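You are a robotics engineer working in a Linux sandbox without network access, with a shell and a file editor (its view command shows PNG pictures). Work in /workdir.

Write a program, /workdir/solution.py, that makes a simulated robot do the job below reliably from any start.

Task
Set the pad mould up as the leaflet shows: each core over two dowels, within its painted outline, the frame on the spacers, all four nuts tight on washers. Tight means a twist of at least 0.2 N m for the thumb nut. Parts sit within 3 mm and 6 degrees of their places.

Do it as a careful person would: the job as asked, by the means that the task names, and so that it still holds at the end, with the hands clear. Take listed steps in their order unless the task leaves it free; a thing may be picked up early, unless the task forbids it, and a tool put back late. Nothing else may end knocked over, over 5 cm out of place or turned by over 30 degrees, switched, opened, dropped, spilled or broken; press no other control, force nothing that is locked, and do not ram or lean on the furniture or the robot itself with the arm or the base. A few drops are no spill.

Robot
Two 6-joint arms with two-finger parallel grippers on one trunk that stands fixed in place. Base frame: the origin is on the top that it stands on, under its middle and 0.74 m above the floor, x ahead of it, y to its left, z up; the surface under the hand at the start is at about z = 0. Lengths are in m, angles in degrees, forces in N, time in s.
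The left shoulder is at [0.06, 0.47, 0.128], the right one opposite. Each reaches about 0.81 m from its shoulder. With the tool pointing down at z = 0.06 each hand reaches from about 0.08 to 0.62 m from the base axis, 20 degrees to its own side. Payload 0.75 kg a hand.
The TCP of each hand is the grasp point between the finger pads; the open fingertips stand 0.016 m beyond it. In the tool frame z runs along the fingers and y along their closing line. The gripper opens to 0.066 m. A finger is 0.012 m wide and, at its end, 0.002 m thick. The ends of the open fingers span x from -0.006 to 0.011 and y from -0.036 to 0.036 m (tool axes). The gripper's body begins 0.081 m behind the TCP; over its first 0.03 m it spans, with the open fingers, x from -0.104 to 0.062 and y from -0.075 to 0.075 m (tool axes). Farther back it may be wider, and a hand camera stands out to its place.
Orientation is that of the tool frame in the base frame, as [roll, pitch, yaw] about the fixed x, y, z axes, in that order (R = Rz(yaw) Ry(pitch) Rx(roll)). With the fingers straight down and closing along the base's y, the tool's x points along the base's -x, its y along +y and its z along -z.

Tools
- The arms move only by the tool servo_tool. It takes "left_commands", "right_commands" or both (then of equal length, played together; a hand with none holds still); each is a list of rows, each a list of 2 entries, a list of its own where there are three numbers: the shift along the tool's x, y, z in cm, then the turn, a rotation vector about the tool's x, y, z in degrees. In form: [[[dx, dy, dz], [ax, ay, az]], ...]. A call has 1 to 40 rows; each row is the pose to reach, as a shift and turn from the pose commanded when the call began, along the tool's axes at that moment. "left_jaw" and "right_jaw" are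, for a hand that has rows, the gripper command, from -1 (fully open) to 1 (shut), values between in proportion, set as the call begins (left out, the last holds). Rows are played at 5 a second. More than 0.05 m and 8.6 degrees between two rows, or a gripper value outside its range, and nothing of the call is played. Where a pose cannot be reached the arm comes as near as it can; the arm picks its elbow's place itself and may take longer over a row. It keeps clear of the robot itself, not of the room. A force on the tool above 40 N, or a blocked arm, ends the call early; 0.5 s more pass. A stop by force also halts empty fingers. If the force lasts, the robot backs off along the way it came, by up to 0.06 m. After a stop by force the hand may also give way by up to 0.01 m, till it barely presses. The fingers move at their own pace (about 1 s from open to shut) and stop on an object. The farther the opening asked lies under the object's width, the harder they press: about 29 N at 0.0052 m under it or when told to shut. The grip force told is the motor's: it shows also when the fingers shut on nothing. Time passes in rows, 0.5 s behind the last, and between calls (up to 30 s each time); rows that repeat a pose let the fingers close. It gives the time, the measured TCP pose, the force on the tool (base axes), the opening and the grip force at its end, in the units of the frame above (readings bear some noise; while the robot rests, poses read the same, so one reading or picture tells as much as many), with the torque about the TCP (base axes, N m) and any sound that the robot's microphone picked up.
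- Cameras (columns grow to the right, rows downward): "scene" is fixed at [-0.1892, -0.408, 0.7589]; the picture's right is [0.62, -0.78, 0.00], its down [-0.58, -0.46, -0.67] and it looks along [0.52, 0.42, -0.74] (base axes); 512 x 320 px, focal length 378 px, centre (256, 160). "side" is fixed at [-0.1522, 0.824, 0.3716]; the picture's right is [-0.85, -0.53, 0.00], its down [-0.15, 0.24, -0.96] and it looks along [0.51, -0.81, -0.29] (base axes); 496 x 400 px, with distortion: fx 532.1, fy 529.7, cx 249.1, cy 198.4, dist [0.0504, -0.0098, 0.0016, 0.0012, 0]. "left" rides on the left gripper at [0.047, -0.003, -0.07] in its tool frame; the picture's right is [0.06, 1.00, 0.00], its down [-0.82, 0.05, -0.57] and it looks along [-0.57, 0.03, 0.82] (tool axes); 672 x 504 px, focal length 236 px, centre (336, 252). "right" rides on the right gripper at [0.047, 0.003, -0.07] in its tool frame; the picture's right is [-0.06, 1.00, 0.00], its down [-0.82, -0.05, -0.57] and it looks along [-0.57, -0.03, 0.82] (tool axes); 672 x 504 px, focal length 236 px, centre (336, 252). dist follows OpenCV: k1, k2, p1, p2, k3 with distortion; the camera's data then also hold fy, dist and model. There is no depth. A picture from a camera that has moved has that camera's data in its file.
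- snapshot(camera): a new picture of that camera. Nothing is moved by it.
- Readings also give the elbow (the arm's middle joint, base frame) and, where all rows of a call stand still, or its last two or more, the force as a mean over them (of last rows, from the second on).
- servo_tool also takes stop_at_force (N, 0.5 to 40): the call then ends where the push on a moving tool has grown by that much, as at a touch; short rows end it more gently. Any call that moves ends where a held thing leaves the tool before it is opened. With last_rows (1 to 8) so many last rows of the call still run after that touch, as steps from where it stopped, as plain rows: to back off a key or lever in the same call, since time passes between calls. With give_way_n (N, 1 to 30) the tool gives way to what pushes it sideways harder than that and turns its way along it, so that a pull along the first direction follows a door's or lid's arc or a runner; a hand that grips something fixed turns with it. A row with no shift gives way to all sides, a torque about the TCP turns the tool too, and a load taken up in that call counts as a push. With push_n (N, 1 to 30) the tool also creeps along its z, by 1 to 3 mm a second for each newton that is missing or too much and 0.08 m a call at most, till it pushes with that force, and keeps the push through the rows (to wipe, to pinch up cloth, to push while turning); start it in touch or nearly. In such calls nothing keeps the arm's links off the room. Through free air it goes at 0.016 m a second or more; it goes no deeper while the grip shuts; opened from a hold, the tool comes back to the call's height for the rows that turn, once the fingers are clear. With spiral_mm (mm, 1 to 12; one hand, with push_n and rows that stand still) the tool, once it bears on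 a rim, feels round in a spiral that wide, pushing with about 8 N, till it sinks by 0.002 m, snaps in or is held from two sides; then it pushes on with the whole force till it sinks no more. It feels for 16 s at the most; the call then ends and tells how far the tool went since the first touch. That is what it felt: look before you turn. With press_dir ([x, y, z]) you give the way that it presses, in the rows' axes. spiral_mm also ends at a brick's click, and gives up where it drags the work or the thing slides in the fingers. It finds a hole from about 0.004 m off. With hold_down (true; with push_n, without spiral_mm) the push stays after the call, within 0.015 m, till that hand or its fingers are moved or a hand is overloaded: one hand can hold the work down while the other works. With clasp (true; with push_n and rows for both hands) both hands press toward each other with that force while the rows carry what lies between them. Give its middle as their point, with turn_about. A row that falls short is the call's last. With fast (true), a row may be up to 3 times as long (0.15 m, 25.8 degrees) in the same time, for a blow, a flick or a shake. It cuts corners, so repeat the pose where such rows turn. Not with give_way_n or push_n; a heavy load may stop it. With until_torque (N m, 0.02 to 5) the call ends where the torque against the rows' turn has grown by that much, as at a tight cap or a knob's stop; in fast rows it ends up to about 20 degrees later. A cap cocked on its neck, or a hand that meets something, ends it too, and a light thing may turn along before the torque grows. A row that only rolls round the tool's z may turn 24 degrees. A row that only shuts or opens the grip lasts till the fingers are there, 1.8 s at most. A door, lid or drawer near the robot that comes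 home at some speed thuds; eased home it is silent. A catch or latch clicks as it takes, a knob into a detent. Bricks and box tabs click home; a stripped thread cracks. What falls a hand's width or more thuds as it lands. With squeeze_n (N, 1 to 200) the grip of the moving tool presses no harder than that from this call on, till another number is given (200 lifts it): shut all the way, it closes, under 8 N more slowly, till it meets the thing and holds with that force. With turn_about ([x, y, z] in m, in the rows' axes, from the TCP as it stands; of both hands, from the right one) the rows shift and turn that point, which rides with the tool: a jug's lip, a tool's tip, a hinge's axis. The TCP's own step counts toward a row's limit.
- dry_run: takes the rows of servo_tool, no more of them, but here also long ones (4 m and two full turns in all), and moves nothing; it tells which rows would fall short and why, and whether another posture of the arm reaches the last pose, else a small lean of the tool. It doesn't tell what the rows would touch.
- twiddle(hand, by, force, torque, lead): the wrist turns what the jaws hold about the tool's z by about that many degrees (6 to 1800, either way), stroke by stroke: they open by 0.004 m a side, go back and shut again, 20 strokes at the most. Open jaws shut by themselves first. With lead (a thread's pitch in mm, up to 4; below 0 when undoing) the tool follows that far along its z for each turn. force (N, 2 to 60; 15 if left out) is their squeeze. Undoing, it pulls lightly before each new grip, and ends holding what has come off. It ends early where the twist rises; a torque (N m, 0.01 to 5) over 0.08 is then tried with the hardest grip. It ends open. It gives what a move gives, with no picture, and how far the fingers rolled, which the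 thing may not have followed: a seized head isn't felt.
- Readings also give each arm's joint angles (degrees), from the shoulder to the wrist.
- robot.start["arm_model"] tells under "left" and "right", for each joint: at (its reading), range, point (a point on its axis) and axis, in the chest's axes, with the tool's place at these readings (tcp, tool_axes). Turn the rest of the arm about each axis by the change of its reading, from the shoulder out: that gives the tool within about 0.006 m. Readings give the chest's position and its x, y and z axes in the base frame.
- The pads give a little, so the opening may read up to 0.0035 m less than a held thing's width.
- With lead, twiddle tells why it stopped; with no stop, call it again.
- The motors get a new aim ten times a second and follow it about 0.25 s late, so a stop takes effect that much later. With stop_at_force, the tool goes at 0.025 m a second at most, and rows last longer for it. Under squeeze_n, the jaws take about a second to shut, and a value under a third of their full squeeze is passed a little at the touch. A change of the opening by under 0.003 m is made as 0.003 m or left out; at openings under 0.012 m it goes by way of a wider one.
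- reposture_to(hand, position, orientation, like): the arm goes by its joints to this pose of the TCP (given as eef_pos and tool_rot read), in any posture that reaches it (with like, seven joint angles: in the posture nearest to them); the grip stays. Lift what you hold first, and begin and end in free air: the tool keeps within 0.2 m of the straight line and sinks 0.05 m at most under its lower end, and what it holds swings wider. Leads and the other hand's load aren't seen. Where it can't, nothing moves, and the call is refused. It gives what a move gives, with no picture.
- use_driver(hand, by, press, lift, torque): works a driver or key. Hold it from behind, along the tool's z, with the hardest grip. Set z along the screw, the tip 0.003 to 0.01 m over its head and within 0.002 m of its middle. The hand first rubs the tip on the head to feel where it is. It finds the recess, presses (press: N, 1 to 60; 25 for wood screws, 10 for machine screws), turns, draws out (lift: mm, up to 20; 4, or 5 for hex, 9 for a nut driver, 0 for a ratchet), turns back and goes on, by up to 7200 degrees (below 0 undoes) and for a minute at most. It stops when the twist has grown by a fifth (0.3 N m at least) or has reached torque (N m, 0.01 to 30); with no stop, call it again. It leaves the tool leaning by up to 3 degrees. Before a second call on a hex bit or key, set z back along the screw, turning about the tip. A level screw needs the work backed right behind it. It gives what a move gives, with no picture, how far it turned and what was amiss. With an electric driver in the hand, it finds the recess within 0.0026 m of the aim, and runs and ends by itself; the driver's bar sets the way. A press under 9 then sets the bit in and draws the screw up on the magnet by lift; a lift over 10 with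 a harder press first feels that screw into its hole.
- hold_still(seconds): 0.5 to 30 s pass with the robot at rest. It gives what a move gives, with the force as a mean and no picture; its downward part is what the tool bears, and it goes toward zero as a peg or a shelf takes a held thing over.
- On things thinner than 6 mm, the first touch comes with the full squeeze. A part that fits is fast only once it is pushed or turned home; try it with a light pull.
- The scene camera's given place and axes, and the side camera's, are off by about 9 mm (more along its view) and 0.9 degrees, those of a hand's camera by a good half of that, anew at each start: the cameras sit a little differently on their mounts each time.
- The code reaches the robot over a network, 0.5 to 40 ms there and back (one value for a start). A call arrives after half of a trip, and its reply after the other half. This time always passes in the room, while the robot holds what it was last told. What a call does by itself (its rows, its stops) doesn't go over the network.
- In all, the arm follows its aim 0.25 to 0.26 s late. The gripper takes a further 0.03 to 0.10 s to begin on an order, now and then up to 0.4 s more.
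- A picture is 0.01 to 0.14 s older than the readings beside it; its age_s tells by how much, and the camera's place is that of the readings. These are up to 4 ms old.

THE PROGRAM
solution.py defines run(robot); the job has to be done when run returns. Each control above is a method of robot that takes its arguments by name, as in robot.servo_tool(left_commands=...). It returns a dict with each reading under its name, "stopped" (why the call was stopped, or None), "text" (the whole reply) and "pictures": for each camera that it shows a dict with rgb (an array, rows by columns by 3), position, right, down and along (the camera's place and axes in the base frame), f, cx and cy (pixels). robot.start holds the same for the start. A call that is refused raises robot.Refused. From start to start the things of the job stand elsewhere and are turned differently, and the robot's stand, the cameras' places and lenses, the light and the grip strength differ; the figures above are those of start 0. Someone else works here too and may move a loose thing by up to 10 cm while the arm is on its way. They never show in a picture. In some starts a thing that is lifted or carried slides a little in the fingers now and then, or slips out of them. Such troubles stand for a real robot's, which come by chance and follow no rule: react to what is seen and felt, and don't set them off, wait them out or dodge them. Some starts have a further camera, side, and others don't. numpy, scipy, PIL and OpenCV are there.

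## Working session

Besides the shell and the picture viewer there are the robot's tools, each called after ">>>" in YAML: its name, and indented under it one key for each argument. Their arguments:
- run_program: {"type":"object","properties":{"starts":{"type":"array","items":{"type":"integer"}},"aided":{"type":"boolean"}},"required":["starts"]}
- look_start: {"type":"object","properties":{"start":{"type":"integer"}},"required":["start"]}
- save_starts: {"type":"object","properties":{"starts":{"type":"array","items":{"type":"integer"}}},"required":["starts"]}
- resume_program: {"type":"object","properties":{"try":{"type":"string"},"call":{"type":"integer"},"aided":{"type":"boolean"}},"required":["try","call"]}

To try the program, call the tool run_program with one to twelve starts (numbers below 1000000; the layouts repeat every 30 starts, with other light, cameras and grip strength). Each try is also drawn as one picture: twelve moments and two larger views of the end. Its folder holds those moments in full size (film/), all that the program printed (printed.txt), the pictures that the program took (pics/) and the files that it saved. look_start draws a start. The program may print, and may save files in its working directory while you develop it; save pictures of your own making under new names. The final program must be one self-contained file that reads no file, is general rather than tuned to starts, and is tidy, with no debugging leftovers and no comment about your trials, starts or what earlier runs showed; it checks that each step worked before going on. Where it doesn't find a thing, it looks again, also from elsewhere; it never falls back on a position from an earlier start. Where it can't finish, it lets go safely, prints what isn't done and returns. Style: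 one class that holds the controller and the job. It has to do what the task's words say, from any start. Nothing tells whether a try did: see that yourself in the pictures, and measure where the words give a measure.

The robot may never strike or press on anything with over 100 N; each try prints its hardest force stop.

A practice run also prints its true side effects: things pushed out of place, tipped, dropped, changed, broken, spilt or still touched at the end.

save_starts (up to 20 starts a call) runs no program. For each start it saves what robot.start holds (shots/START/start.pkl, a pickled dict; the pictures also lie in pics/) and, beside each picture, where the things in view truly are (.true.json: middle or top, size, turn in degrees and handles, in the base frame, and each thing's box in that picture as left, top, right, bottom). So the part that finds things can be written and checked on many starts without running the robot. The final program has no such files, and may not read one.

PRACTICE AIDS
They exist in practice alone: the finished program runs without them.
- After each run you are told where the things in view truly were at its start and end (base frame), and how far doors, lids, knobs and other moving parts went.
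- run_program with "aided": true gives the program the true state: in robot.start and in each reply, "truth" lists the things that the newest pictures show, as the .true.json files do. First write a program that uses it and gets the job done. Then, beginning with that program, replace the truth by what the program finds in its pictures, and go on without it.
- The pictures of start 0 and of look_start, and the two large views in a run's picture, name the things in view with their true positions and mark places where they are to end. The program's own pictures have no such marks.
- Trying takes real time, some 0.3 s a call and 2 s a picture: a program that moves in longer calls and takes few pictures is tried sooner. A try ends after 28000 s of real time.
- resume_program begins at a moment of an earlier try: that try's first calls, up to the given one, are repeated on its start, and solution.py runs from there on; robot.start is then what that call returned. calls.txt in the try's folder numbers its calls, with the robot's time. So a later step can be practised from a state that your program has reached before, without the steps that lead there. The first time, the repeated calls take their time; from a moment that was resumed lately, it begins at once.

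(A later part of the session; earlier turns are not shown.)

>>> run_program:
  starts: [67,68,60,65,82,70,72,79,80,83]

```text
start 67: the program ran to its end; ended at 2201 s after 1224 calls; force stops 0; side effects: none; picture: runs/030_start67/film.png
truly, at the start (base frame, m): mould base middle [0.234, 0.088, 0.029], turned -84.0 degrees; left pad core middle [0.204, 0.283, 0.026], turned 2.0 degrees; right pad core middle [0.221, 0.456, 0.026], turned -2.0 degrees; clamp frame middle [0.357, 0.385, 0.032], turned -92.0 degrees; dowel pin middle [0.456, -0.187, 0.005], turned -90.0 degrees; spacer sleeve middle [0.379, -0.028, 0.006], turned 44.0 degrees; thick washer middle [0.273, -0.099, 0.018], turned 90.0 degrees; dowel pin middle [0.302, -0.203, 0.022], turned -94.0 degrees; spacer sleeve middle [0.433, -0.267, 0.014], turned 142.0 degrees; thick washer middle [0.273, -0.153, 0.018], turned 90.0 degrees; dowel pin middle [0.436, -0.214, 0.022], turned -11.0 degrees; spacer sleeve middle [0.449, -0.154, 0.01], turned 97.0 degrees; thick washer middle [0.273, -0.207, 0.018], turned 90.0 degrees; dowel pin middle [0.424, -0.083, 0.022], turned 67.0 degrees; spacer sleeve middle [0.369, -0.177, 0.014], turned -11.0 degrees; thick washer middle [0.273, -0.261, 0.018], turned 90.0 degrees
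truly, at the end (base frame, m): mould base middle [0.234, 0.088, 0.029], turned -84.0 degrees; left pad core middle [0.228, 0.137, 0.038], turned -83.0 degrees; right pad core middle [0.238, 0.041, 0.038], turned -84.0 degrees; clamp frame middle [0.234, 0.088, 0.055], turned -84.0 degrees; dowel pin middle [0.22, 0.042, 0.021], turned -97.0 degrees; spacer sleeve middle [0.173, 0.184, 0.026], turned -92.0 degrees; thick washer middle [0.173, 0.184, 0.04], turned -31.0 degrees; dowel pin middle [0.262, 0.044, 0.021], turned -124.0 degrees; spacer sleeve middle [0.294, -0.009, 0.026], turned 112.0 degrees; thick washer middle [0.273, 0.194, 0.04], turned -150.0 degrees; dowel pin middle [0.252, 0.138, 0.021], turned 76.0 degrees; spacer sleeve middle [0.272, 0.195, 0.026], turned -91.0 degrees; thick washer middle [0.194, -0.019, 0.04], turned 0.0 degrees; dowel pin middle [0.211, 0.131, 0.021], turned 145.0 degrees; spacer sleeve middle [0.195, -0.019, 0.026], turned -106.0 degrees; thick washer middle [0.294, -0.009, 0.04], turned 16.0 degrees
The mould is set up.
calls 1224 sim 2200.7 real 2014 in calls 1684

start 68: the program ran to its end; ended at 2285 s after 1244 calls; force stops 0; side effects: none; picture: runs/030_start68/film.png
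truly, at the start (base frame, m): mould base middle [0.345, 0.101, 0.029], turned 20.0 degrees; left pad core middle [0.23, 0.291, 0.026], turned -73.0 degrees; right pad core middle [0.24, 0.431, 0.026], turned -116.0 degrees; clamp frame middle [0.409, 0.375, 0.032], turned -90.0 degrees; dowel pin middle [0.393, -0.197, 0.022], turned -150.0 degrees; spacer sleeve middle [0.409, -0.054, 0.008], turned 174.0 degrees; thick washer middle [0.323, -0.099, 0.018], turned 90.0 degrees; dowel pin middle [0.455, -0.177, 0.022], turned 78.0 degrees; spacer sleeve middle [0.435, -0.268, 0.014], turned 81.0 degrees; thick washer middle [0.323, -0.153, 0.018], turned 90.0 degrees; dowel pin middle [0.307, -0.06, 0.014], turned 110.0 degrees; spacer sleeve middle [0.372, -0.256, 0.014], turned -84.0 degrees; thick washer middle [0.323, -0.207, 0.018], turned 90.0 degrees; dowel pin middle [0.485, -0.14, 0.022], turned -110.0 degrees; spacer sleeve middle [0.509, -0.285, 0.008], turned -101.0 degrees; thick washer middle [0.323, -0.261, 0.018], turned 90.0 degrees
truly, at the end (base frame, m): mould base middle [0.345, 0.102, 0.029], turned 20.0 degrees; left pad core middle [0.3, 0.085, 0.038], turned 20.0 degrees; right pad core middle [0.391, 0.119, 0.038], turned 20.0 degrees; clamp frame middle [0.346, 0.103, 0.055], turned 20.0 degrees; dowel pin middle [0.309, 0.069, 0.021], turned 33.0 degrees; spacer sleeve middle [0.232, 0.114, 0.026], turned -78.0 degrees; thick washer middle [0.424, 0.184, 0.04], turned 179.0 degrees; dowel pin middle [0.394, 0.1, 0.021], turned 43.0 degrees; spacer sleeve middle [0.424, 0.185, 0.026], turned -137.0 degrees; thick washer middle [0.267, 0.02, 0.04], turned -156.0 degrees; dowel pin middle [0.293, 0.108, 0.021], turned 33.0 degrees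; spacer sleeve middle [0.267, 0.02, 0.026], turned 57.0 degrees; thick washer middle [0.458, 0.091, 0.04], turned 176.0 degrees; dowel pin middle [0.382, 0.141, 0.021], turned -18.0 degrees; spacer sleeve middle [0.458, 0.09, 0.026], turned 104.0 degrees; thick washer middle [0.232, 0.113, 0.04], turned 164.0 degrees
Trying again: the washer isn't between the fingers.
The mould is set up.
calls 1244 sim 2285.1 real 1983 in calls 1590

start 60: the program ran to its end; ended at 2177 s after 1208 calls; force stops 0; side effects: none; picture: runs/030_start60/film.png
truly, at the start (base frame, m): mould base middle [0.347, 0.07, 0.029], turned -15.0 degrees; left pad core middle [0.269, 0.271, 0.026], turned -7.0 degrees; right pad core middle [0.263, 0.403, 0.026], turned -132.0 degrees; clamp frame middle [0.403, 0.362, 0.032], turned -88.0 degrees; dowel pin middle [0.489, -0.063, 0.014], turned 48.0 degrees; spacer sleeve middle [0.39, -0.061, 0.01], turned 51.0 degrees; thick washer middle [0.323, -0.099, 0.018], turned 90.0 degrees; dowel pin middle [0.467, -0.25, 0.022], turned 172.0 degrees; spacer sleeve middle [0.372, -0.17, 0.014], turned -10.0 degrees; thick washer middle [0.323, -0.153, 0.018], turned 90.0 degrees; dowel pin middle [0.328, -0.312, 0.005], turned 0.0 degrees; spacer sleeve middle [0.508, -0.209, 0.008], turned 104.0 degrees; thick washer middle [0.323, -0.207, 0.018], turned 90.0 degrees; dowel pin middle [0.497, -0.136, 0.014], turned 52.0 degrees; spacer sleeve middle [0.415, -0.243, 0.014], turned 110.0 degrees; thick washer middle [0.323, -0.261, 0.018], turned 90.0 degrees
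truly, at the end (base frame, m): mould base middle [0.346, 0.069, 0.029], turned -16.0 degrees; left pad core middle [0.3, 0.083, 0.038], turned -16.0 degrees; right pad core middle [0.391, 0.056, 0.038], turned -17.0 degrees; clamp frame middle [0.345, 0.069, 0.055], turned -16.0 degrees; dowel pin middle [0.308, 0.105, 0.021], turned 62.0 degrees; spacer sleeve middle [0.458, 0.088, 0.026], turned -161.0 degrees; thick washer middle [0.233, 0.049, 0.04], turned -160.0 degrees; dowel pin middle [0.397, 0.079, 0.021], turned -170.0 degrees; spacer sleeve middle [0.234, 0.049, 0.026], turned 97.0 degrees; thick washer middle [0.457, 0.088, 0.04], turned -160.0 degrees; spacer sleeve middle [0.262, 0.145, 0.026], turned -56.0 degrees; thick washer middle [0.429, -0.008, 0.04], turned 87.0 degrees; dowel pin middle [0.298, 0.064, 0.021], turned 132.0 degrees; spacer sleeve middle [0.43, -0.009, 0.026], turned 116.0 degrees; thick washer middle [0.262, 0.145, 0.04], turned 93.0 degrees; thumb nut middle [0.234, 0.049, 0.05], turned 161.0 degrees
The mould is set up.
calls 1208 sim 2176.6 real 1808 in calls 1449

start 65: the program ran to its end; ended at 2144 s after 1209 calls; force stops 0; side effects: none; picture: runs/030_start65/film.png
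truly, at the start (base frame, m): mould base middle [0.244, 0.013, 0.029], turned 167.0 degrees; left pad core middle [0.276, 0.219, 0.026], turned -178.0 degrees; right pad core middle [0.245, 0.381, 0.026], turned -107.0 degrees; clamp frame middle [0.411, 0.293, 0.032], turned -88.0 degrees; dowel pin middle [0.427, -0.362, 0.022], turned -101.0 degrees; spacer sleeve middle [0.387, -0.199, 0.014], turned 90.0 degrees; thick washer middle [0.323, -0.199, 0.018], turned 90.0 degrees; dowel pin middle [0.465, -0.289, 0.022], turned -149.0 degrees; spacer sleeve middle [0.39, -0.287, 0.014], turned 90.0 degrees; thick washer middle [0.323, -0.253, 0.018], turned 90.0 degrees; dowel pin middle [0.499, -0.171, 0.014], turned 27.0 degrees; spacer sleeve middle [0.475, -0.204, 0.014], turned -171.0 degrees; thick washer middle [0.323, -0.307, 0.018], turned 90.0 degrees; dowel pin middle [0.467, -0.332, 0.022], turned -144.0 degrees; spacer sleeve middle [0.486, -0.243, 0.014], turned -93.0 degrees; thick washer middle [0.323, -0.361, 0.018], turned 90.0 degrees
truly, at the end (base frame, m): mould base middle [0.244, 0.013, 0.029], turned 167.0 degrees; left pad core middle [0.291, 0.002, 0.038], turned 167.0 degrees; right pad core middle [0.197, 0.024, 0.038], turned 167.0 degrees; clamp frame middle [0.244, 0.014, 0.055], turned 167.0 degrees; dowel pin middle [0.285, -0.021, 0.021], turned -116.0 degrees; spacer sleeve middle [0.134, -0.014, 0.026], turned -105.0 degrees; thick washer middle [0.355, 0.04, 0.04], turned 85.0 degrees; dowel pin middle [0.292, 0.021, 0.021], turned -172.0 degrees; spacer sleeve middle [0.354, 0.039, 0.026], turned 98.0 degrees; thick washer middle [0.134, -0.013, 0.04], turned -162.0 degrees; dowel pin middle [0.193, 0.0, 0.021], turned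 147.0 degrees; spacer sleeve middle [0.333, -0.058, 0.026], turned -169.0 degrees; thick washer middle [0.156, 0.084, 0.04], turned 152.0 degrees; dowel pin middle [0.205, 0.041, 0.021], turned 13.0 degrees; spacer sleeve middle [0.156, 0.084, 0.026], turned 5.0 degrees; thick washer middle [0.333, -0.058, 0.04], turned 44.0 degrees
Trying again: the left pad core sticks on its way down.
The mould is set up.
calls 1209 sim 2143.7 real 1915 in calls 1570

start 82: the program ran to its end; ended at 2391 s after 1346 calls; force stops 0; side effects: none; picture: runs/030_start82/film.png
truly, at the start (base frame, m): mould base middle [0.196, 0.097, 0.029], turned 165.0 degrees; left pad core middle [0.177, 0.31, 0.026], turned -64.0 degrees; right pad core middle [0.216, 0.457, 0.026], turned 1.0 degrees; clamp frame middle [0.408, 0.454, 0.032], turned -6.0 degrees; dowel pin middle [0.209, -0.112, 0.022], turned 4.0 degrees; spacer sleeve middle [0.275, -0.036, 0.006], turned 171.0 degrees; thick washer middle [0.273, -0.099, 0.018], turned 90.0 degrees; dowel pin middle [0.349, -0.257, 0.022], turned -124.0 degrees; thick washer middle [0.273, -0.153, 0.018], turned 90.0 degrees; dowel pin middle [0.447, -0.265, 0.014], turned -148.0 degrees; spacer sleeve middle [0.173, -0.119, 0.014], turned -104.0 degrees; thick washer middle [0.273, -0.207, 0.018], turned 90.0 degrees; dowel pin middle [0.38, -0.237, 0.022], turned 113.0 degrees; spacer sleeve middle [0.18, -0.052, 0.008], turned -177.0 degrees; thick washer middle [0.273, -0.261, 0.018], turned 90.0 degrees; thumb nut middle [0.405, -0.283, 0.015], turned -60.0 degrees
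truly, at the end (base frame, m): mould base middle [0.196, 0.099, 0.029], turned 163.0 degrees; left pad core middle [0.24, 0.085, 0.038], turned 163.0 degrees; right pad core middle [0.15, 0.113, 0.038], turned 163.0 degrees; clamp frame middle [0.195, 0.1, 0.055], turned 163.0 degrees; dowel pin middle [0.144, 0.09, 0.021], turned -30.0 degrees; spacer sleeve middle [0.308, 0.118, 0.026], turned -115.0 degrees; thick washer middle [0.308, 0.118, 0.04], turned 139.0 degrees; dowel pin middle [0.233, 0.063, 0.021], turned 178.0 degrees; thick washer middle [0.084, 0.081, 0.04], turned -11.0 degrees; spacer sleeve middle [0.084, 0.081, 0.026], turned -132.0 degrees; thick washer middle [0.279, 0.021, 0.04], turned 26.0 degrees; dowel pin middle [0.158, 0.13, 0.021], turned -118.0 degrees; spacer sleeve middle [0.278, 0.022, 0.026], turned 36.0 degrees; thick washer middle [0.112, 0.177, 0.04], turned -12.0 degrees; thumb nut middle [0.308, 0.118, 0.05], turned -117.0 degrees; thumb nut middle [0.279, 0.022, 0.05], turned -122.0 degrees
276  can: row 6 (row 6: the arm would meet the robot's body; short by 0.003 m and 0.0 degrees)
Trying again: the left arm stopped: out of reach.
286  can: row 5 (row 5: the arm would meet the robot's body; short by 0.006 m and 0.0 degrees)
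Trying again: the left arm stopped: out of reach.
296  can: row 5 (row 5: the arm would meet the robot's body; short by 0.003 m and 0.0 degrees)
Trying again: the left arm stopped: out of reach.
305  can: row 5 (row 5: the arm would meet the robot's body; short by 0.007 m and 0.0 degrees)
Trying again: the left arm stopped: out of reach.
315  can: row 2 (row 2: the arm would meet the robot's body; short by 0.005 m and 0.0 degrees)
Trying again: the left arm stopped: out of reach.
Trying again: the thumb nut isn't where it was.
The mould is set up.
calls 1346 sim 2391.5 real 2103 in calls 1753

start 70: the program ran to its end; ended at 2189 s after 1176 calls; force stops 0; side effects: none; picture: runs/030_start70/film.png
truly, at the start (base frame, m): mould base middle [0.321, 0.122, 0.029], turned -167.0 degrees; left pad core middle [0.268, 0.325, 0.026], turned -179.0 degrees; right pad core middle [0.258, 0.444, 0.026], turned 106.0 degrees; clamp frame middle [0.405, 0.395, 0.032], turned -89.0 degrees; dowel pin middle [0.498, -0.062, 0.014], turned -95.0 degrees; spacer sleeve middle [0.393, -0.005, 0.006], turned 29.0 degrees; thick washer middle [0.323, -0.099, 0.018], turned 90.0 degrees; dowel pin middle [0.292, -0.053, 0.005], turned -180.0 degrees; spacer sleeve middle [0.387, -0.153, 0.014], turned 90.0 degrees; thick washer middle [0.323, -0.153, 0.018], turned 90.0 degrees; dowel pin middle [0.478, -0.26, 0.022], turned -162.0 degrees; spacer sleeve middle [0.211, -0.081, 0.009], turned 27.0 degrees; thick washer middle [0.323, -0.207, 0.018], turned 90.0 degrees; dowel pin middle [0.468, -0.19, 0.022], turned 84.0 degrees; spacer sleeve middle [0.484, -0.16, 0.014], turned 18.0 degrees; thick washer middle [0.323, -0.261, 0.018], turned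 90.0 degrees
truly, at the end (base frame, m): mould base middle [0.321, 0.122, 0.029], turned -167.0 degrees; left pad core middle [0.367, 0.134, 0.038], turned -166.0 degrees; right pad core middle [0.274, 0.111, 0.038], turned -167.0 degrees; clamp frame middle [0.32, 0.122, 0.055], turned -167.0 degrees; dowel pin middle [0.28, 0.088, 0.021], turned -51.0 degrees; spacer sleeve middle [0.408, 0.195, 0.026], turned 97.0 degrees; thick washer middle [0.408, 0.194, 0.04], turned 168.0 degrees; dowel pin middle [0.273, 0.129, 0.021], turned -83.0 degrees; spacer sleeve middle [0.233, 0.049, 0.026], turned -120.0 degrees; thick washer middle [0.233, 0.05, 0.04], turned -153.0 degrees; dowel pin middle [0.372, 0.11, 0.021], turned -103.0 degrees; spacer sleeve middle [0.431, 0.098, 0.026], turned -86.0 degrees; thick washer middle [0.21, 0.148, 0.04], turned 151.0 degrees; dowel pin middle [0.36, 0.15, 0.021], turned 169.0 degrees; spacer sleeve middle [0.21, 0.147, 0.026], turned 124.0 degrees; thick washer middle [0.431, 0.097, 0.04], turned 140.0 degrees
Trying again: the washer isn't where it was.
The mould is set up.
calls 1176 sim 2189.4 real 1990 in calls 1604

start 72: the program ran to its end; ended at 892 s after 623 calls; force stops 0; side effects: none; picture: runs/030_start72/film.png
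truly, at the start (base frame, m): mould base middle [0.244, 0.103, 0.029], turned -162.0 degrees; left pad core middle [0.274, 0.313, 0.026], turned -180.0 degrees; right pad core middle [0.235, 0.437, 0.026], turned -173.0 degrees; clamp frame middle [0.412, 0.381, 0.032], turned -90.0 degrees; dowel pin middle [0.453, -0.238, 0.022], turned 69.0 degrees; spacer sleeve middle [0.389, -0.126, 0.014], turned -98.0 degrees; thick washer middle [0.323, -0.099, 0.018], turned 90.0 degrees; dowel pin middle [0.425, -0.264, 0.022], turned -47.0 degrees; spacer sleeve middle [0.458, -0.052, 0.008], turned 179.0 degrees; thick washer middle [0.323, -0.153, 0.018], turned 90.0 degrees; dowel pin middle [0.451, -0.1, 0.022], turned 7.0 degrees; spacer sleeve middle [0.386, -0.232, 0.014], turned 1.0 degrees; thick washer middle [0.323, -0.207, 0.018], turned 90.0 degrees; dowel pin middle [0.398, -0.156, 0.022], turned 64.0 degrees; spacer sleeve middle [0.422, -0.195, 0.014], turned -152.0 degrees; thick washer middle [0.323, -0.261, 0.018], turned 90.0 degrees
truly, at the end (base frame, m): mould base middle [0.244, 0.103, 0.029], turned -162.0 degrees; left pad core middle [0.274, 0.313, 0.026], turned -180.0 degrees; right pad core middle [0.235, 0.437, 0.026], turned -173.0 degrees; clamp frame middle [0.412, 0.381, 0.032], turned -90.0 degrees; dowel pin middle [0.206, 0.066, 0.021], turned 143.0 degrees; spacer sleeve middle [0.389, -0.126, 0.014], turned -98.0 degrees; thick washer middle [0.323, -0.099, 0.018], turned 90.0 degrees; dowel pin middle [0.296, 0.094, 0.021], turned -3.0 degrees; spacer sleeve middle [0.458, -0.052, 0.008], turned 179.0 degrees; thick washer middle [0.323, -0.153, 0.018], turned 90.0 degrees; dowel pin middle [0.451, -0.1, 0.022], turned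 7.0 degrees; spacer sleeve middle [0.386, -0.232, 0.014], turned 1.0 degrees; thick washer middle [0.323, -0.207, 0.018], turned 90.0 degrees; dowel pin middle [0.281, 0.133, 0.021], turned 25.0 degrees; spacer sleeve middle [0.422, -0.195, 0.014], turned -152.0 degrees; thick washer middle [0.323, -0.261, 0.018], turned 90.0 degrees
Trying again: the dowel can't be brought to its place by either hand.
Trying again: the dowel can't be brought to its place by either hand.
Trying again: the dowel can't be brought to its place by either hand.
Trying again: the dowel can't be brought to its place by either hand.
Trying again: the dowel can't be brought to its place by either hand.
Trying again: the dowel can't be brought to its place by either hand.
Trying again: the dowel can't be brought to its place by either hand.
Trying again: the dowel can't be brought to its place by either hand.
Trying again: the dowel can't be brought to its place by either hand.
Trying again: the dowel can't be brought to its place by either hand.
Trying again: the dowel can't be brought to its place by either hand.
Trying again: the dowel can't be brought to its place by either hand.
Trying again: the dowel isn't where it was.
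Trying again: the dowel can't be brought to its place by either hand.
Trying again: the dowel can't be brought to its place by either hand.
Trying again: the dowel can't be brought to its place by either hand.
Giving up: a dowel couldn't be put in. Not done: 1 x dowel, 1 x left pad core, 1 x right pad core, 4 x spacer, 1 x clamp frame, 4 x washer, 4 x thumb nut.
calls 623 sim 891.9 real 826 in calls 441

start 79: the program ran to its end; ended at 2212 s after 1226 calls; force stops 0; side effects: none; picture: runs/030_start79/film.png
truly, at the start (base frame, m): mould base middle [0.307, 0.047, 0.029], turned 10.0 degrees; left pad core middle [0.261, 0.308, 0.026], turned 128.0 degrees; right pad core middle [0.228, 0.479, 0.026], turned -128.0 degrees; clamp frame middle [0.404, 0.395, 0.032], turned -86.0 degrees; dowel pin middle [0.508, -0.275, 0.005], turned -104.0 degrees; spacer sleeve middle [0.363, -0.089, 0.014], turned 164.0 degrees; thick washer middle [0.323, -0.099, 0.018], turned 90.0 degrees; dowel pin middle [0.497, -0.184, 0.014], turned -56.0 degrees; spacer sleeve middle [0.44, -0.278, 0.014], turned 10.0 degrees; thick washer middle [0.323, -0.153, 0.018], turned 90.0 degrees; dowel pin middle [0.504, -0.102, 0.009], turned 92.0 degrees; spacer sleeve middle [0.481, -0.145, 0.014], turned -68.0 degrees; thick washer middle [0.323, -0.207, 0.018], turned 90.0 degrees; dowel pin middle [0.402, -0.206, 0.022], turned -116.0 degrees; spacer sleeve middle [0.287, -0.086, 0.014], turned 23.0 degrees; thick washer middle [0.323, -0.261, 0.018], turned 90.0 degrees
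truly, at the end (base frame, m): mould base middle [0.307, 0.047, 0.029], turned 10.0 degrees; left pad core middle [0.26, 0.04, 0.038], turned 10.0 degrees; right pad core middle [0.354, 0.055, 0.038], turned 9.0 degrees; clamp frame middle [0.307, 0.048, 0.055], turned 10.0 degrees; dowel pin middle [0.349, 0.079, 0.021], turned -42.0 degrees; spacer sleeve middle [0.215, -0.02, 0.026], turned -62.0 degrees; thick washer middle [0.399, 0.114, 0.04], turned 167.0 degrees; dowel pin middle [0.266, 0.022, 0.021], turned 30.0 degrees; spacer sleeve middle [0.198, 0.079, 0.026], turned 103.0 degrees; thick washer middle [0.416, 0.015, 0.04], turned 85.0 degrees; dowel pin middle [0.355, 0.037, 0.021], turned -16.0 degrees; spacer sleeve middle [0.416, 0.015, 0.026], turned -51.0 degrees; thick washer middle [0.198, 0.079, 0.04], turned -171.0 degrees; dowel pin middle [0.257, 0.063, 0.021], turned -17.0 degrees; spacer sleeve middle [0.398, 0.114, 0.026], turned 92.0 degrees; thick washer middle [0.215, -0.02, 0.04], turned -131.0 degrees
Trying again: the spacer can't be brought to its place by either hand.
The mould is set up.
calls 1226 sim 2212.4 real 1926 in calls 1564

start 80: the program ran to its end; ended at 2433 s after 1372 calls; force stops 0; side effects: none; picture: runs/030_start80/film.png
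truly, at the start (base frame, m): mould base middle [0.356, 0.093, 0.029], turned 123.0 degrees; left pad core middle [0.267, 0.332, 0.026], turned 177.0 degrees; right pad core middle [0.231, 0.446, 0.026], turned -64.0 degrees; clamp frame middle [0.408, 0.394, 0.032], turned -93.0 degrees; dowel pin middle [0.38, -0.3, 0.014], turned 53.0 degrees; spacer sleeve middle [0.366, -0.085, 0.014], turned -132.0 degrees; thick washer middle [0.323, -0.099, 0.018], turned 90.0 degrees; dowel pin middle [0.504, -0.269, 0.005], turned 91.0 degrees; spacer sleeve middle [0.282, -0.143, 0.014], turned -20.0 degrees; thick washer middle [0.323, -0.153, 0.018], turned 90.0 degrees; dowel pin middle [0.477, -0.096, 0.022], turned -145.0 degrees; spacer sleeve middle [0.383, -0.188, 0.014], turned 89.0 degrees; thick washer middle [0.323, -0.207, 0.018], turned 90.0 degrees; dowel pin middle [0.465, -0.3, 0.014], turned -131.0 degrees; spacer sleeve middle [0.487, -0.192, 0.014], turned -177.0 degrees; thick washer middle [0.323, -0.261, 0.018], turned 90.0 degrees
truly, at the end (base frame, m): mould base middle [0.356, 0.093, 0.029], turned 123.0 degrees; left pad core middle [0.382, 0.054, 0.038], turned 123.0 degrees; right pad core middle [0.33, 0.134, 0.038], turned 123.0 degrees; clamp frame middle [0.355, 0.093, 0.055], turned 123.0 degrees; dowel pin middle [0.361, 0.041, 0.021], turned -44.0 degrees; spacer sleeve middle [0.453, 0.035, 0.026], turned -79.0 degrees; thick washer middle [0.453, 0.035, 0.04], turned 113.0 degrees; dowel pin middle [0.346, 0.141, 0.021], turned 172.0 degrees; spacer sleeve middle [0.258, 0.152, 0.026], turned -159.0 degrees; thick washer middle [0.259, 0.152, 0.04], turned 113.0 degrees; dowel pin middle [0.31, 0.12, 0.021], turned -75.0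 degrees; spacer sleeve middle [0.369, -0.02, 0.026], turned 9.0 degrees; thick washer middle [0.369, -0.019, 0.04], turned -6.0 degrees; dowel pin middle [0.396, 0.066, 0.021], turned -121.0 degrees; spacer sleeve middle [0.342, 0.206, 0.026], turned -18.0 degrees; thick washer middle [0.342, 0.207, 0.04], turned -132.0 degrees
Trying again: the thumb nut isn't where it was.
The mould is set up.
calls 1372 sim 2432.6 real 2032 in calls 1649

start 83: the program ran to its end; ended at 2227 s after 1215 calls; force stops 0; side effects: none; picture: runs/030_start83/film.png
truly, at the start (base frame, m): mould base middle [0.23, 0.093, 0.029], turned 52.0 degrees; left pad core middle [0.238, 0.312, 0.026], turned -171.0 degrees; right pad core middle [0.22, 0.486, 0.026], turned -133.0 degrees; clamp frame middle [0.357, 0.395, 0.032], turned -90.0 degrees; dowel pin middle [0.354, -0.275, 0.022], turned 167.0 degrees; spacer sleeve middle [0.311, -0.072, 0.014], turned 113.0 degrees; thick washer middle [0.273, -0.099, 0.018], turned 90.0 degrees; dowel pin middle [0.426, -0.209, 0.022], turned 164.0 degrees; spacer sleeve middle [0.431, -0.262, 0.014], turned -86.0 degrees; thick washer middle [0.273, -0.153, 0.018], turned 90.0 degrees; dowel pin middle [0.409, -0.049, 0.005], turned 2.0 degrees; spacer sleeve middle [0.214, -0.129, 0.014], turned -149.0 degrees; thick washer middle [0.273, -0.207, 0.018], turned 90.0 degrees; dowel pin middle [0.424, -0.134, 0.022], turned -114.0 degrees; spacer sleeve middle [0.439, -0.101, 0.014], turned 174.0 degrees; thick washer middle [0.273, -0.261, 0.018], turned 90.0 degrees
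truly, at the end (base frame, m): mould base middle [0.229, 0.094, 0.029], turned 52.0 degrees; left pad core middle [0.2, 0.057, 0.038], turned 52.0 degrees; right pad core middle [0.259, 0.132, 0.038], turned 52.0 degrees; clamp frame middle [0.23, 0.094, 0.055], turned 52.0 degrees; dowel pin middle [0.182, 0.072, 0.021], turned -56.0 degrees; spacer sleeve middle [0.206, -0.017, 0.026], turned 42.0 degrees; thick washer middle [0.206, -0.017, 0.04], turned -15.0 degrees; spacer sleeve middle [0.332, 0.143, 0.026], turned 25.0 degrees; thick washer middle [0.254, 0.205, 0.04], turned -131.0 degrees; dowel pin middle [0.272, 0.118, 0.021], turned 136.0 degrees; spacer sleeve middle [0.253, 0.206, 0.026], turned -151.0 degrees; thick washer middle [0.127, 0.045, 0.04], turned 14.0 degrees; spacer sleeve middle [0.127, 0.045, 0.026], turned 165.0 degrees; thick washer middle [0.332, 0.143, 0.04], turned 163.0 degrees; thumb nut middle [0.253, 0.205, 0.05], turned -125.0 degrees; thumb nut middle [0.332, 0.143, 0.05], turned -125.0 degrees
Trying again: the spacer isn't where it was.
Trying again: the washer can't be put in as it is held.
Trying again: the washer can't be put in as it is held.
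The mould is set up.
calls 1215 sim 2226.6 real 1956 in calls 1588
```

```bash
cd /workdir && wc -l src/*.py dev/job.py && cat dev/mk.sh dev/full.py && cat dev/dbg.py && ls runs | tail -15
```

```text
   195 src/a_geo.py
   267 src/b_vis.py
   161 src/c_things.py
   284 src/d_job.py
   331 src/e_find.py
   131 src/f_plan.py
   390 src/g_handle.py
  1759 dev/job.py
  3518 total
cd /workdir/src; cat [a-z]_*.py > ../dev/job.py
import sys; sys.path.insert(0,'/workdir/dev')
from dbg import *
def run(robot):
    J=Debug(robot)
    try: J.work()
    finally: J.save()
"""debug wrapper: logs calls and views"""
import pickle, time, sys
from job import *
np.set_printoptions(precision=2,suppress=True,linewidth=170)
class Spy:
    def __init__(s,robot): s._r=robot; s.start=robot.start; s.Refused=robot.Refused; s.n=0; s.t=0; s.truth=None; s.press=None
    def __getattr__(s,name):
        f=getattr(s._r,name)
        def g(**kw):
            t=time.time(); r=f(**kw); s.t+=time.time()-t; s.n+=1; s.truth=r.get('truth',s.truth)
            for l in r.get('text','').split('\n'):
                if 'hardest press' in l and l!=s.press: s.press=l; print(s.n,l)
                if 'sound' in l or 'heard' in l or 'out of reach' in l: print(s.n,l[-90:])
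            if r.get('stopped') and 'torque grew' not in r['stopped']: print(s.n,name,'STOPPED',r['stopped'][:75])
            return r
        return g
class Debug(MouldSetter):
    def __init__(s,robot):
        s.out=open('notes.txt','w'); s.logv=[]; s.moves=[]; s.tag=''; s.t0=time.time(); super().__init__(Spy(robot))
    def look(s,arm):
        v=super().look(arm); s.logv.append(dict(h=arm.name,q=v.q,width=v.width,camera=v.camera,tag=s.tag,n=s.robot.n,truth=s.robot.truth,png=None)); v.index=len(s.logv)-1; return v
    def follow(s,arm,path,rest=0):
        b=arm.q; super().follow(arm,path,rest)
        s.moves.append(dict(h=arm.name,begin=b,want=path[-1],got=arm.q,aim=backward(arm.aim,arm.shoulder),lag=arm.lag.copy(),n=len(path),tag=s.tag,miss=s.tool(arm)[:3,3]-s.tool(arm,path[-1])[:3,3]))
    def note(s,*a):
        s.out.write(' '.join(['%d'%s.robot.n]+[str(np.round(x,1)).replace('  ',' ') if isinstance(x,(np.ndarray,float)) else str(x) for x in a])+'\n'); s.out.flush()
    def shown(s,view,items):
        s.logv[view.index].setdefault('items',[]).extend([(T,E((inv(T)@view.camera)[:3,3])[:,:3] if callable(E) else E[:,:3]) for T,E in items])
    def state(s,name,once=False):
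        import os
        if once and os.path.exists(name): return
        keep={k:v for k,v in s.__dict__.items() if k not in('robot','logv','moves','out','reply')}; keep['tight']=set(); keep['filled']={i:s.filled[g] for i,g in enumerate(PLACES) if g in s.filled}
        import io
        kinds={id(k):k.name for k in (BASE,FRAME,RACK,BOARD,LEAFLET,*CORES,DOWEL,SPACER,WASHER,NUT)}
        class P(pickle.Pickler):
            def persistent_id(_,o): return kinds.get(id(o))
        P(open(name,'wb')).dump(keep); s.note('STATE',name)
    def restore(s,name):
        kinds={k.name:k for k in (BASE,FRAME,RACK,BOARD,LEAFLET,*CORES,DOWEL,SPACER,WASHER,NUT)}
        class U(pickle.Unpickler):
            def persistent_load(_,n): return kinds[n]
        s.astray=[]; s.tight=set(); s.filled={}; s.mould_lost=False; s.__dict__.update(U(open(name,'rb')).load()); s.t0=time.time(); s.filled={PLACES[i]:t for i,t in s.filled.items()}
    def save(s,**extra):
        pickle.dump(dict(views=s.logv,moves=s.moves,arms={a.name:dict(faults=a.faults,mount=a.mount,shoulder=a.shoulder) for a in s.arms},base=s.base.pose if s.base else None,leaflet=s.leaflet.pose,marks=[dict(h=m.arm.name,q=m.q,name=m.thing.kind.name,seen=m.seen,weight=m.weight) for m in s.marks],truth=s.robot.start.get('truth'),**extra),open('log.pkl','wb'))
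        print('calls',s.robot.n,'sim',s.reply['time_s'],'real %.0f in calls %.0f'%(time.time()-s.t0,s.robot.t))
def resumed(robot,path):
    J=Debug.__new__(Debug); J.out=open('notes.txt','w'); J.logv=[]; J.moves=[]; J.missed=[]; J.restore(path); J.robot=Spy(robot); J.tag=''
    for a in J.arms:
        if a.lag.shape[1]==2: a.lag=np.c_[a.lag[:,0],JOINT_PLAY,np.full(6,-2.7*DEG)]; a.lag_spread=np.tile(np.diag([0.5, 0.05, 0.5]) ** 2, (6, 1, 1))
    J.read(J.robot.hold_still(seconds=0.5)); return J
029_start42
029_start46
029_start49
029_start50
029_start52
030_start60
030_start65
030_start67
030_start68
030_start70
030_start72
030_start79
030_start80
030_start82
030_start83
```

```bash
cd /workdir && cat src/f_plan.py
```

```text
    # ------------------------------------------------------------------------------ planning

    def opening(self, kind):
        return min(kind.width + (9 if kind.round else 16) * MM, FULL_OPEN)

    def stances(self, arm, thing, T, holds, slack=False, canted=False):
        """For a thing at pose T and each hold on it: the cost of the best tool pose, and that pose.

        The pose is raised a little where the fingertips would meet the top below them. With slack the
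        margins are given up that planning keeps. Canted, the jaws may close on the thing a little askew.
        """
        poses = (T @ (thing.kind.cants if canted and not thing.kind.round else thing.kind.symmetries))[:, None] @ holds
        tilt = np.arccos(np.clip(-poses[..., 2, 2], -1, 1))
        cost = np.full(tilt.shape, np.inf)
        good = (tilt < (57 + 5 * slack) * DEG) & (np.abs(poses[..., 2, 1]) < 0.14 + 0.07 * (slack or canted))
        low, high = self.joints(arm, poses[good]), self.joints(arm, shifted(poses[good], UP * HOVER))
        fair = within_reach(low, (1 - slack) * DEG) & within_reach(high, -2 * DEG * slack) & (np.abs(low - high).max(1) < 35 * DEG)
        good[good] = fair
        if good.any():
            hand, tops, P = hand_spheres(self.opening(thing.kind)), self.surfaces(thing, 1.5 * MM), poses[good]
            tips = hand[:, 2] > 0
            lift = np.clip(0.7 * MM - self.clearance(P, hand[tips], tops), 0, (3.5 + 4.5 * slack) * MM)
            P = shifted(P, UP * lift[:, None])
            blocks = [part for part in self.obstacles([thing]) if not part.flat]
            gap = np.minimum(np.minimum(self.clearance(P, hand[~tips], tops), self.clearance(P, hand, blocks)),
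                             self.clearance(shifted(P, UP * 0.012), hand, blocks))
            room = np.minimum(np.minimum(low, high) - JOINT_LOW, JOINT_HIGH - low)[fair] / (np.array([8, 8, 18, 8, 12, 8]) * DEG)
            strain = np.maximum(1 - room.min(1), 0)
            cost[good] = np.where((gap > (1.5 - 2 * slack) * MM) & (self.clearance(P, hand[tips], tops) > 0.3 * MM),
                                  (tilt[good] / (20 * DEG)) ** 2 + 4 * np.exp(-gap / (5 * MM)) + 2 * strain ** 2
                                  + 0.2 * lift / MM + 0.1 * low[fair, 5] ** 2 + 80 * P[:, 2, 1] ** 2, np.inf)
            poses[good] = P
        return cost, poses

    def spots(self, thing, arm):
        """Roomy, flat places within the arm's reach at which the thing can be set down."""
        x, y = np.meshgrid(np.arange(0.19, 0.48, 0.01), np.arange(-0.36, 0.5, 0.01))
        points = np.c_[x.ravel(), y.ravel(), 0 * x.ravel()]
        size = norm(thing.kind.spheres[:, :2], axis=1).max() + thing.kind.spheres[0, 3]
        points[:, 2] = self.ground(points, size + 6 * MM, thing)
        good = (points[:, 2] == self.ground(points, -size - 6 * MM, thing)) & (norm(points - arm.shoulder, axis=1) < 0.63)
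        good &= norm(points[:, None] - moved(self.base.pose, HOLES), axis=2).min(1) > size + 0.015
        for doubt in self.missed:
            good &= norm(points[:, :2] - doubt.pose[:2, 3], axis=1) > size + 0.02
        for frame in self.known(FRAME) + self.known(FRAME, True):
            good &= (distance_to(FRAME.solids[0], moved(inv(frame.pose), points)) > size) | (frame is thing)
        room = np.min([distance_to(part, points + UP * 5 * MM) for part in self.obstacles([thing]) if not part.flat], 0) - size
        worth = np.where(good & (room > 0.012), np.minimum(room, 0.035) - 0.05 * np.abs(points[:, 1]) - 0.2 * points[:, 2], -np.inf)
        chosen = []
        while len(chosen) < 20 and np.isfinite(worth.max()):
            chosen.append(points[np.argmax(worth)])
            worth[norm(points - chosen[-1], axis=1) < 0.035 + 0.15 * abs(chosen[-1][1])] = -np.inf
        return chosen

    def rests(self, thing, arm, lying):
        """Poses in which the thing can be set down, standing or lying."""
        kind, spots = thing.kind, self.spots(thing, arm)
        yaws = np.arange(0, 360, 45) * DEG
        if not kind.round:
            return [flat(*(spot + UP * kind.rise), yaw) for spot in spots[::3] for yaw in yaws]
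        if lying:
            return [pose(spot + UP * kind.radius, about(2, yaw) @ about(1, np.pi / 2)) for spot in spots[::4] for yaw in yaws]
        return [pose(spot + UP * kind.rise) for spot in spots]

    def relay(self, arm, thing, holds, costs, goal_costs):
        """The best way to set the thing down, from one of these holds, so that it can go on from there.

        Gives the cost, the number of the hold and the thing's pose.
        """
        kind, best = thing.kind, (np.inf, 0, None)
        fair = np.flatnonzero(np.isfinite(costs))
        # From a hold that lets it stand up, it can also be handed on once more.
        further = np.where(kind.grasps[:, 2, 2] < -0.6, 4 * RELAY_COST, np.inf)
        for lying in (False, True) if len(fair) else ():
            for T in self.rests(thing, arm, lying):
                there = costs[fair] + self.stances(arm, thing, T, holds[fair])[0].min(0) + RELAY_COST
                for other, onward in zip(self.arms, goal_costs):
                    onward = np.minimum(onward, further) if lying else onward
                    useful = there.min() + onward < min(best[0], there.min() + onward.min() + 8)
                    if useful.any():
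                        cost = there.min() + (self.stances(other, thing, T, kind.grasps[useful])[0].min(0) + onward[useful]).min()
                        best = min(best, (cost, fair[np.argmin(there)], T), key=lambda option: option[0])
            if np.isfinite(best[0]):
                break
        return best

    def goal_costs(self, thing, goal):
        """For each arm and each hold, the cost of putting the thing in its place."""
        return [self.goal_stances(arm, thing, goal, thing.kind.grasps)[0].min(0) for arm in self.arms]

    def goal_stances(self, arm, thing, goal, holds, slack=False):
        """As stances, at a place of the mould; poses from which the camera sees more of the base cost less."""
        cost, poses = self.stances(arm, thing, self.base.pose @ goal.pose, holds, slack)
        outward = self.base.pose[:3, :3] @ unit(goal.pose[:3, 3] * [1, 1, 0])
        return cost + 0.5 * (1 + poses[..., :3, 0] @ outward) * thing.kind.round, poses

    def plan(self, things, goal):
        """Which of the things to take with which arm, by which tool pose, and where to bring it."""
        goal_costs, options, picks = self.goal_costs(things[0], goal), [], []
        for thing in things:
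            for arm, onward in zip(self.arms, goal_costs):
                cost, poses = self.stances(arm, thing, thing.pose, thing.kind.grasps, canted=True)
                for name, T in thing.failed:
                    cost += 6 * (name == arm.name) * np.exp(-norm((poses - T)[..., :3, :3], axis=(2, 3)) / 0.5)
                poses, cost = poses[cost.argmin(0), np.arange(cost.shape[1])], cost.min(0)
                options.append(((cost + onward).min(), arm, thing, poses[np.argmin(cost + onward)], None))
                picks.append((cost.min() + 5 * (1 - abs(thing.pose[2, 2])), arm, thing, poses, cost))
        for least, arm, thing, poses, cost in sorted(picks, key=lambda pick: pick[0]):
            if least + RELAY_COST + np.min(goal_costs) + 1 < min(option[0] for option in options):
                total, k, rest = self.relay(arm, thing, thing.kind.grasps, cost, goal_costs)
                options.append((total, arm, thing, poses[k], rest))
                if np.isfinite(total):
                    break
        cost, *best = min(options, key=lambda option: option[0])
        if not np.isfinite(cost):
            raise [self.lose(thing, "can't be brought to its place by either hand") for thing in things][0]
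        return best

    def plan_stroke(self, nut, seat):
        """The arm, and the tool poses round the nut at its seat, for a long and easy clockwise stroke."""
        options, holds = [], NUT.grasps[NUT.grasps[:, 2, 2] < -0.7]
        for arm in self.arms:
            cost, poses = (np.concatenate([part[::-1]] * 2) for part in self.stances(arm, nut, seat, holds))
            smooth = np.abs(np.diff(self.joints(arm, poses), axis=0)).max(-1) < 40 * DEG
            options += [((cost[i:i + n + 1, j].mean() + 1) / n, arm, poses[i:i + n + 1, j])
                        for i, j in zip(*np.nonzero(np.isfinite(cost[:24]))) for n in range(2, 19) if smooth[i:i + n, j].all()]
        cost, arm, poses = min(options, key=lambda option: option[0], default=(np.inf, None, None))
        if not np.isfinite(cost):
            raise Trouble("no hand can turn the nut")
        return arm, poses[0], (len(poses) - 1) * 15 * DEG
```

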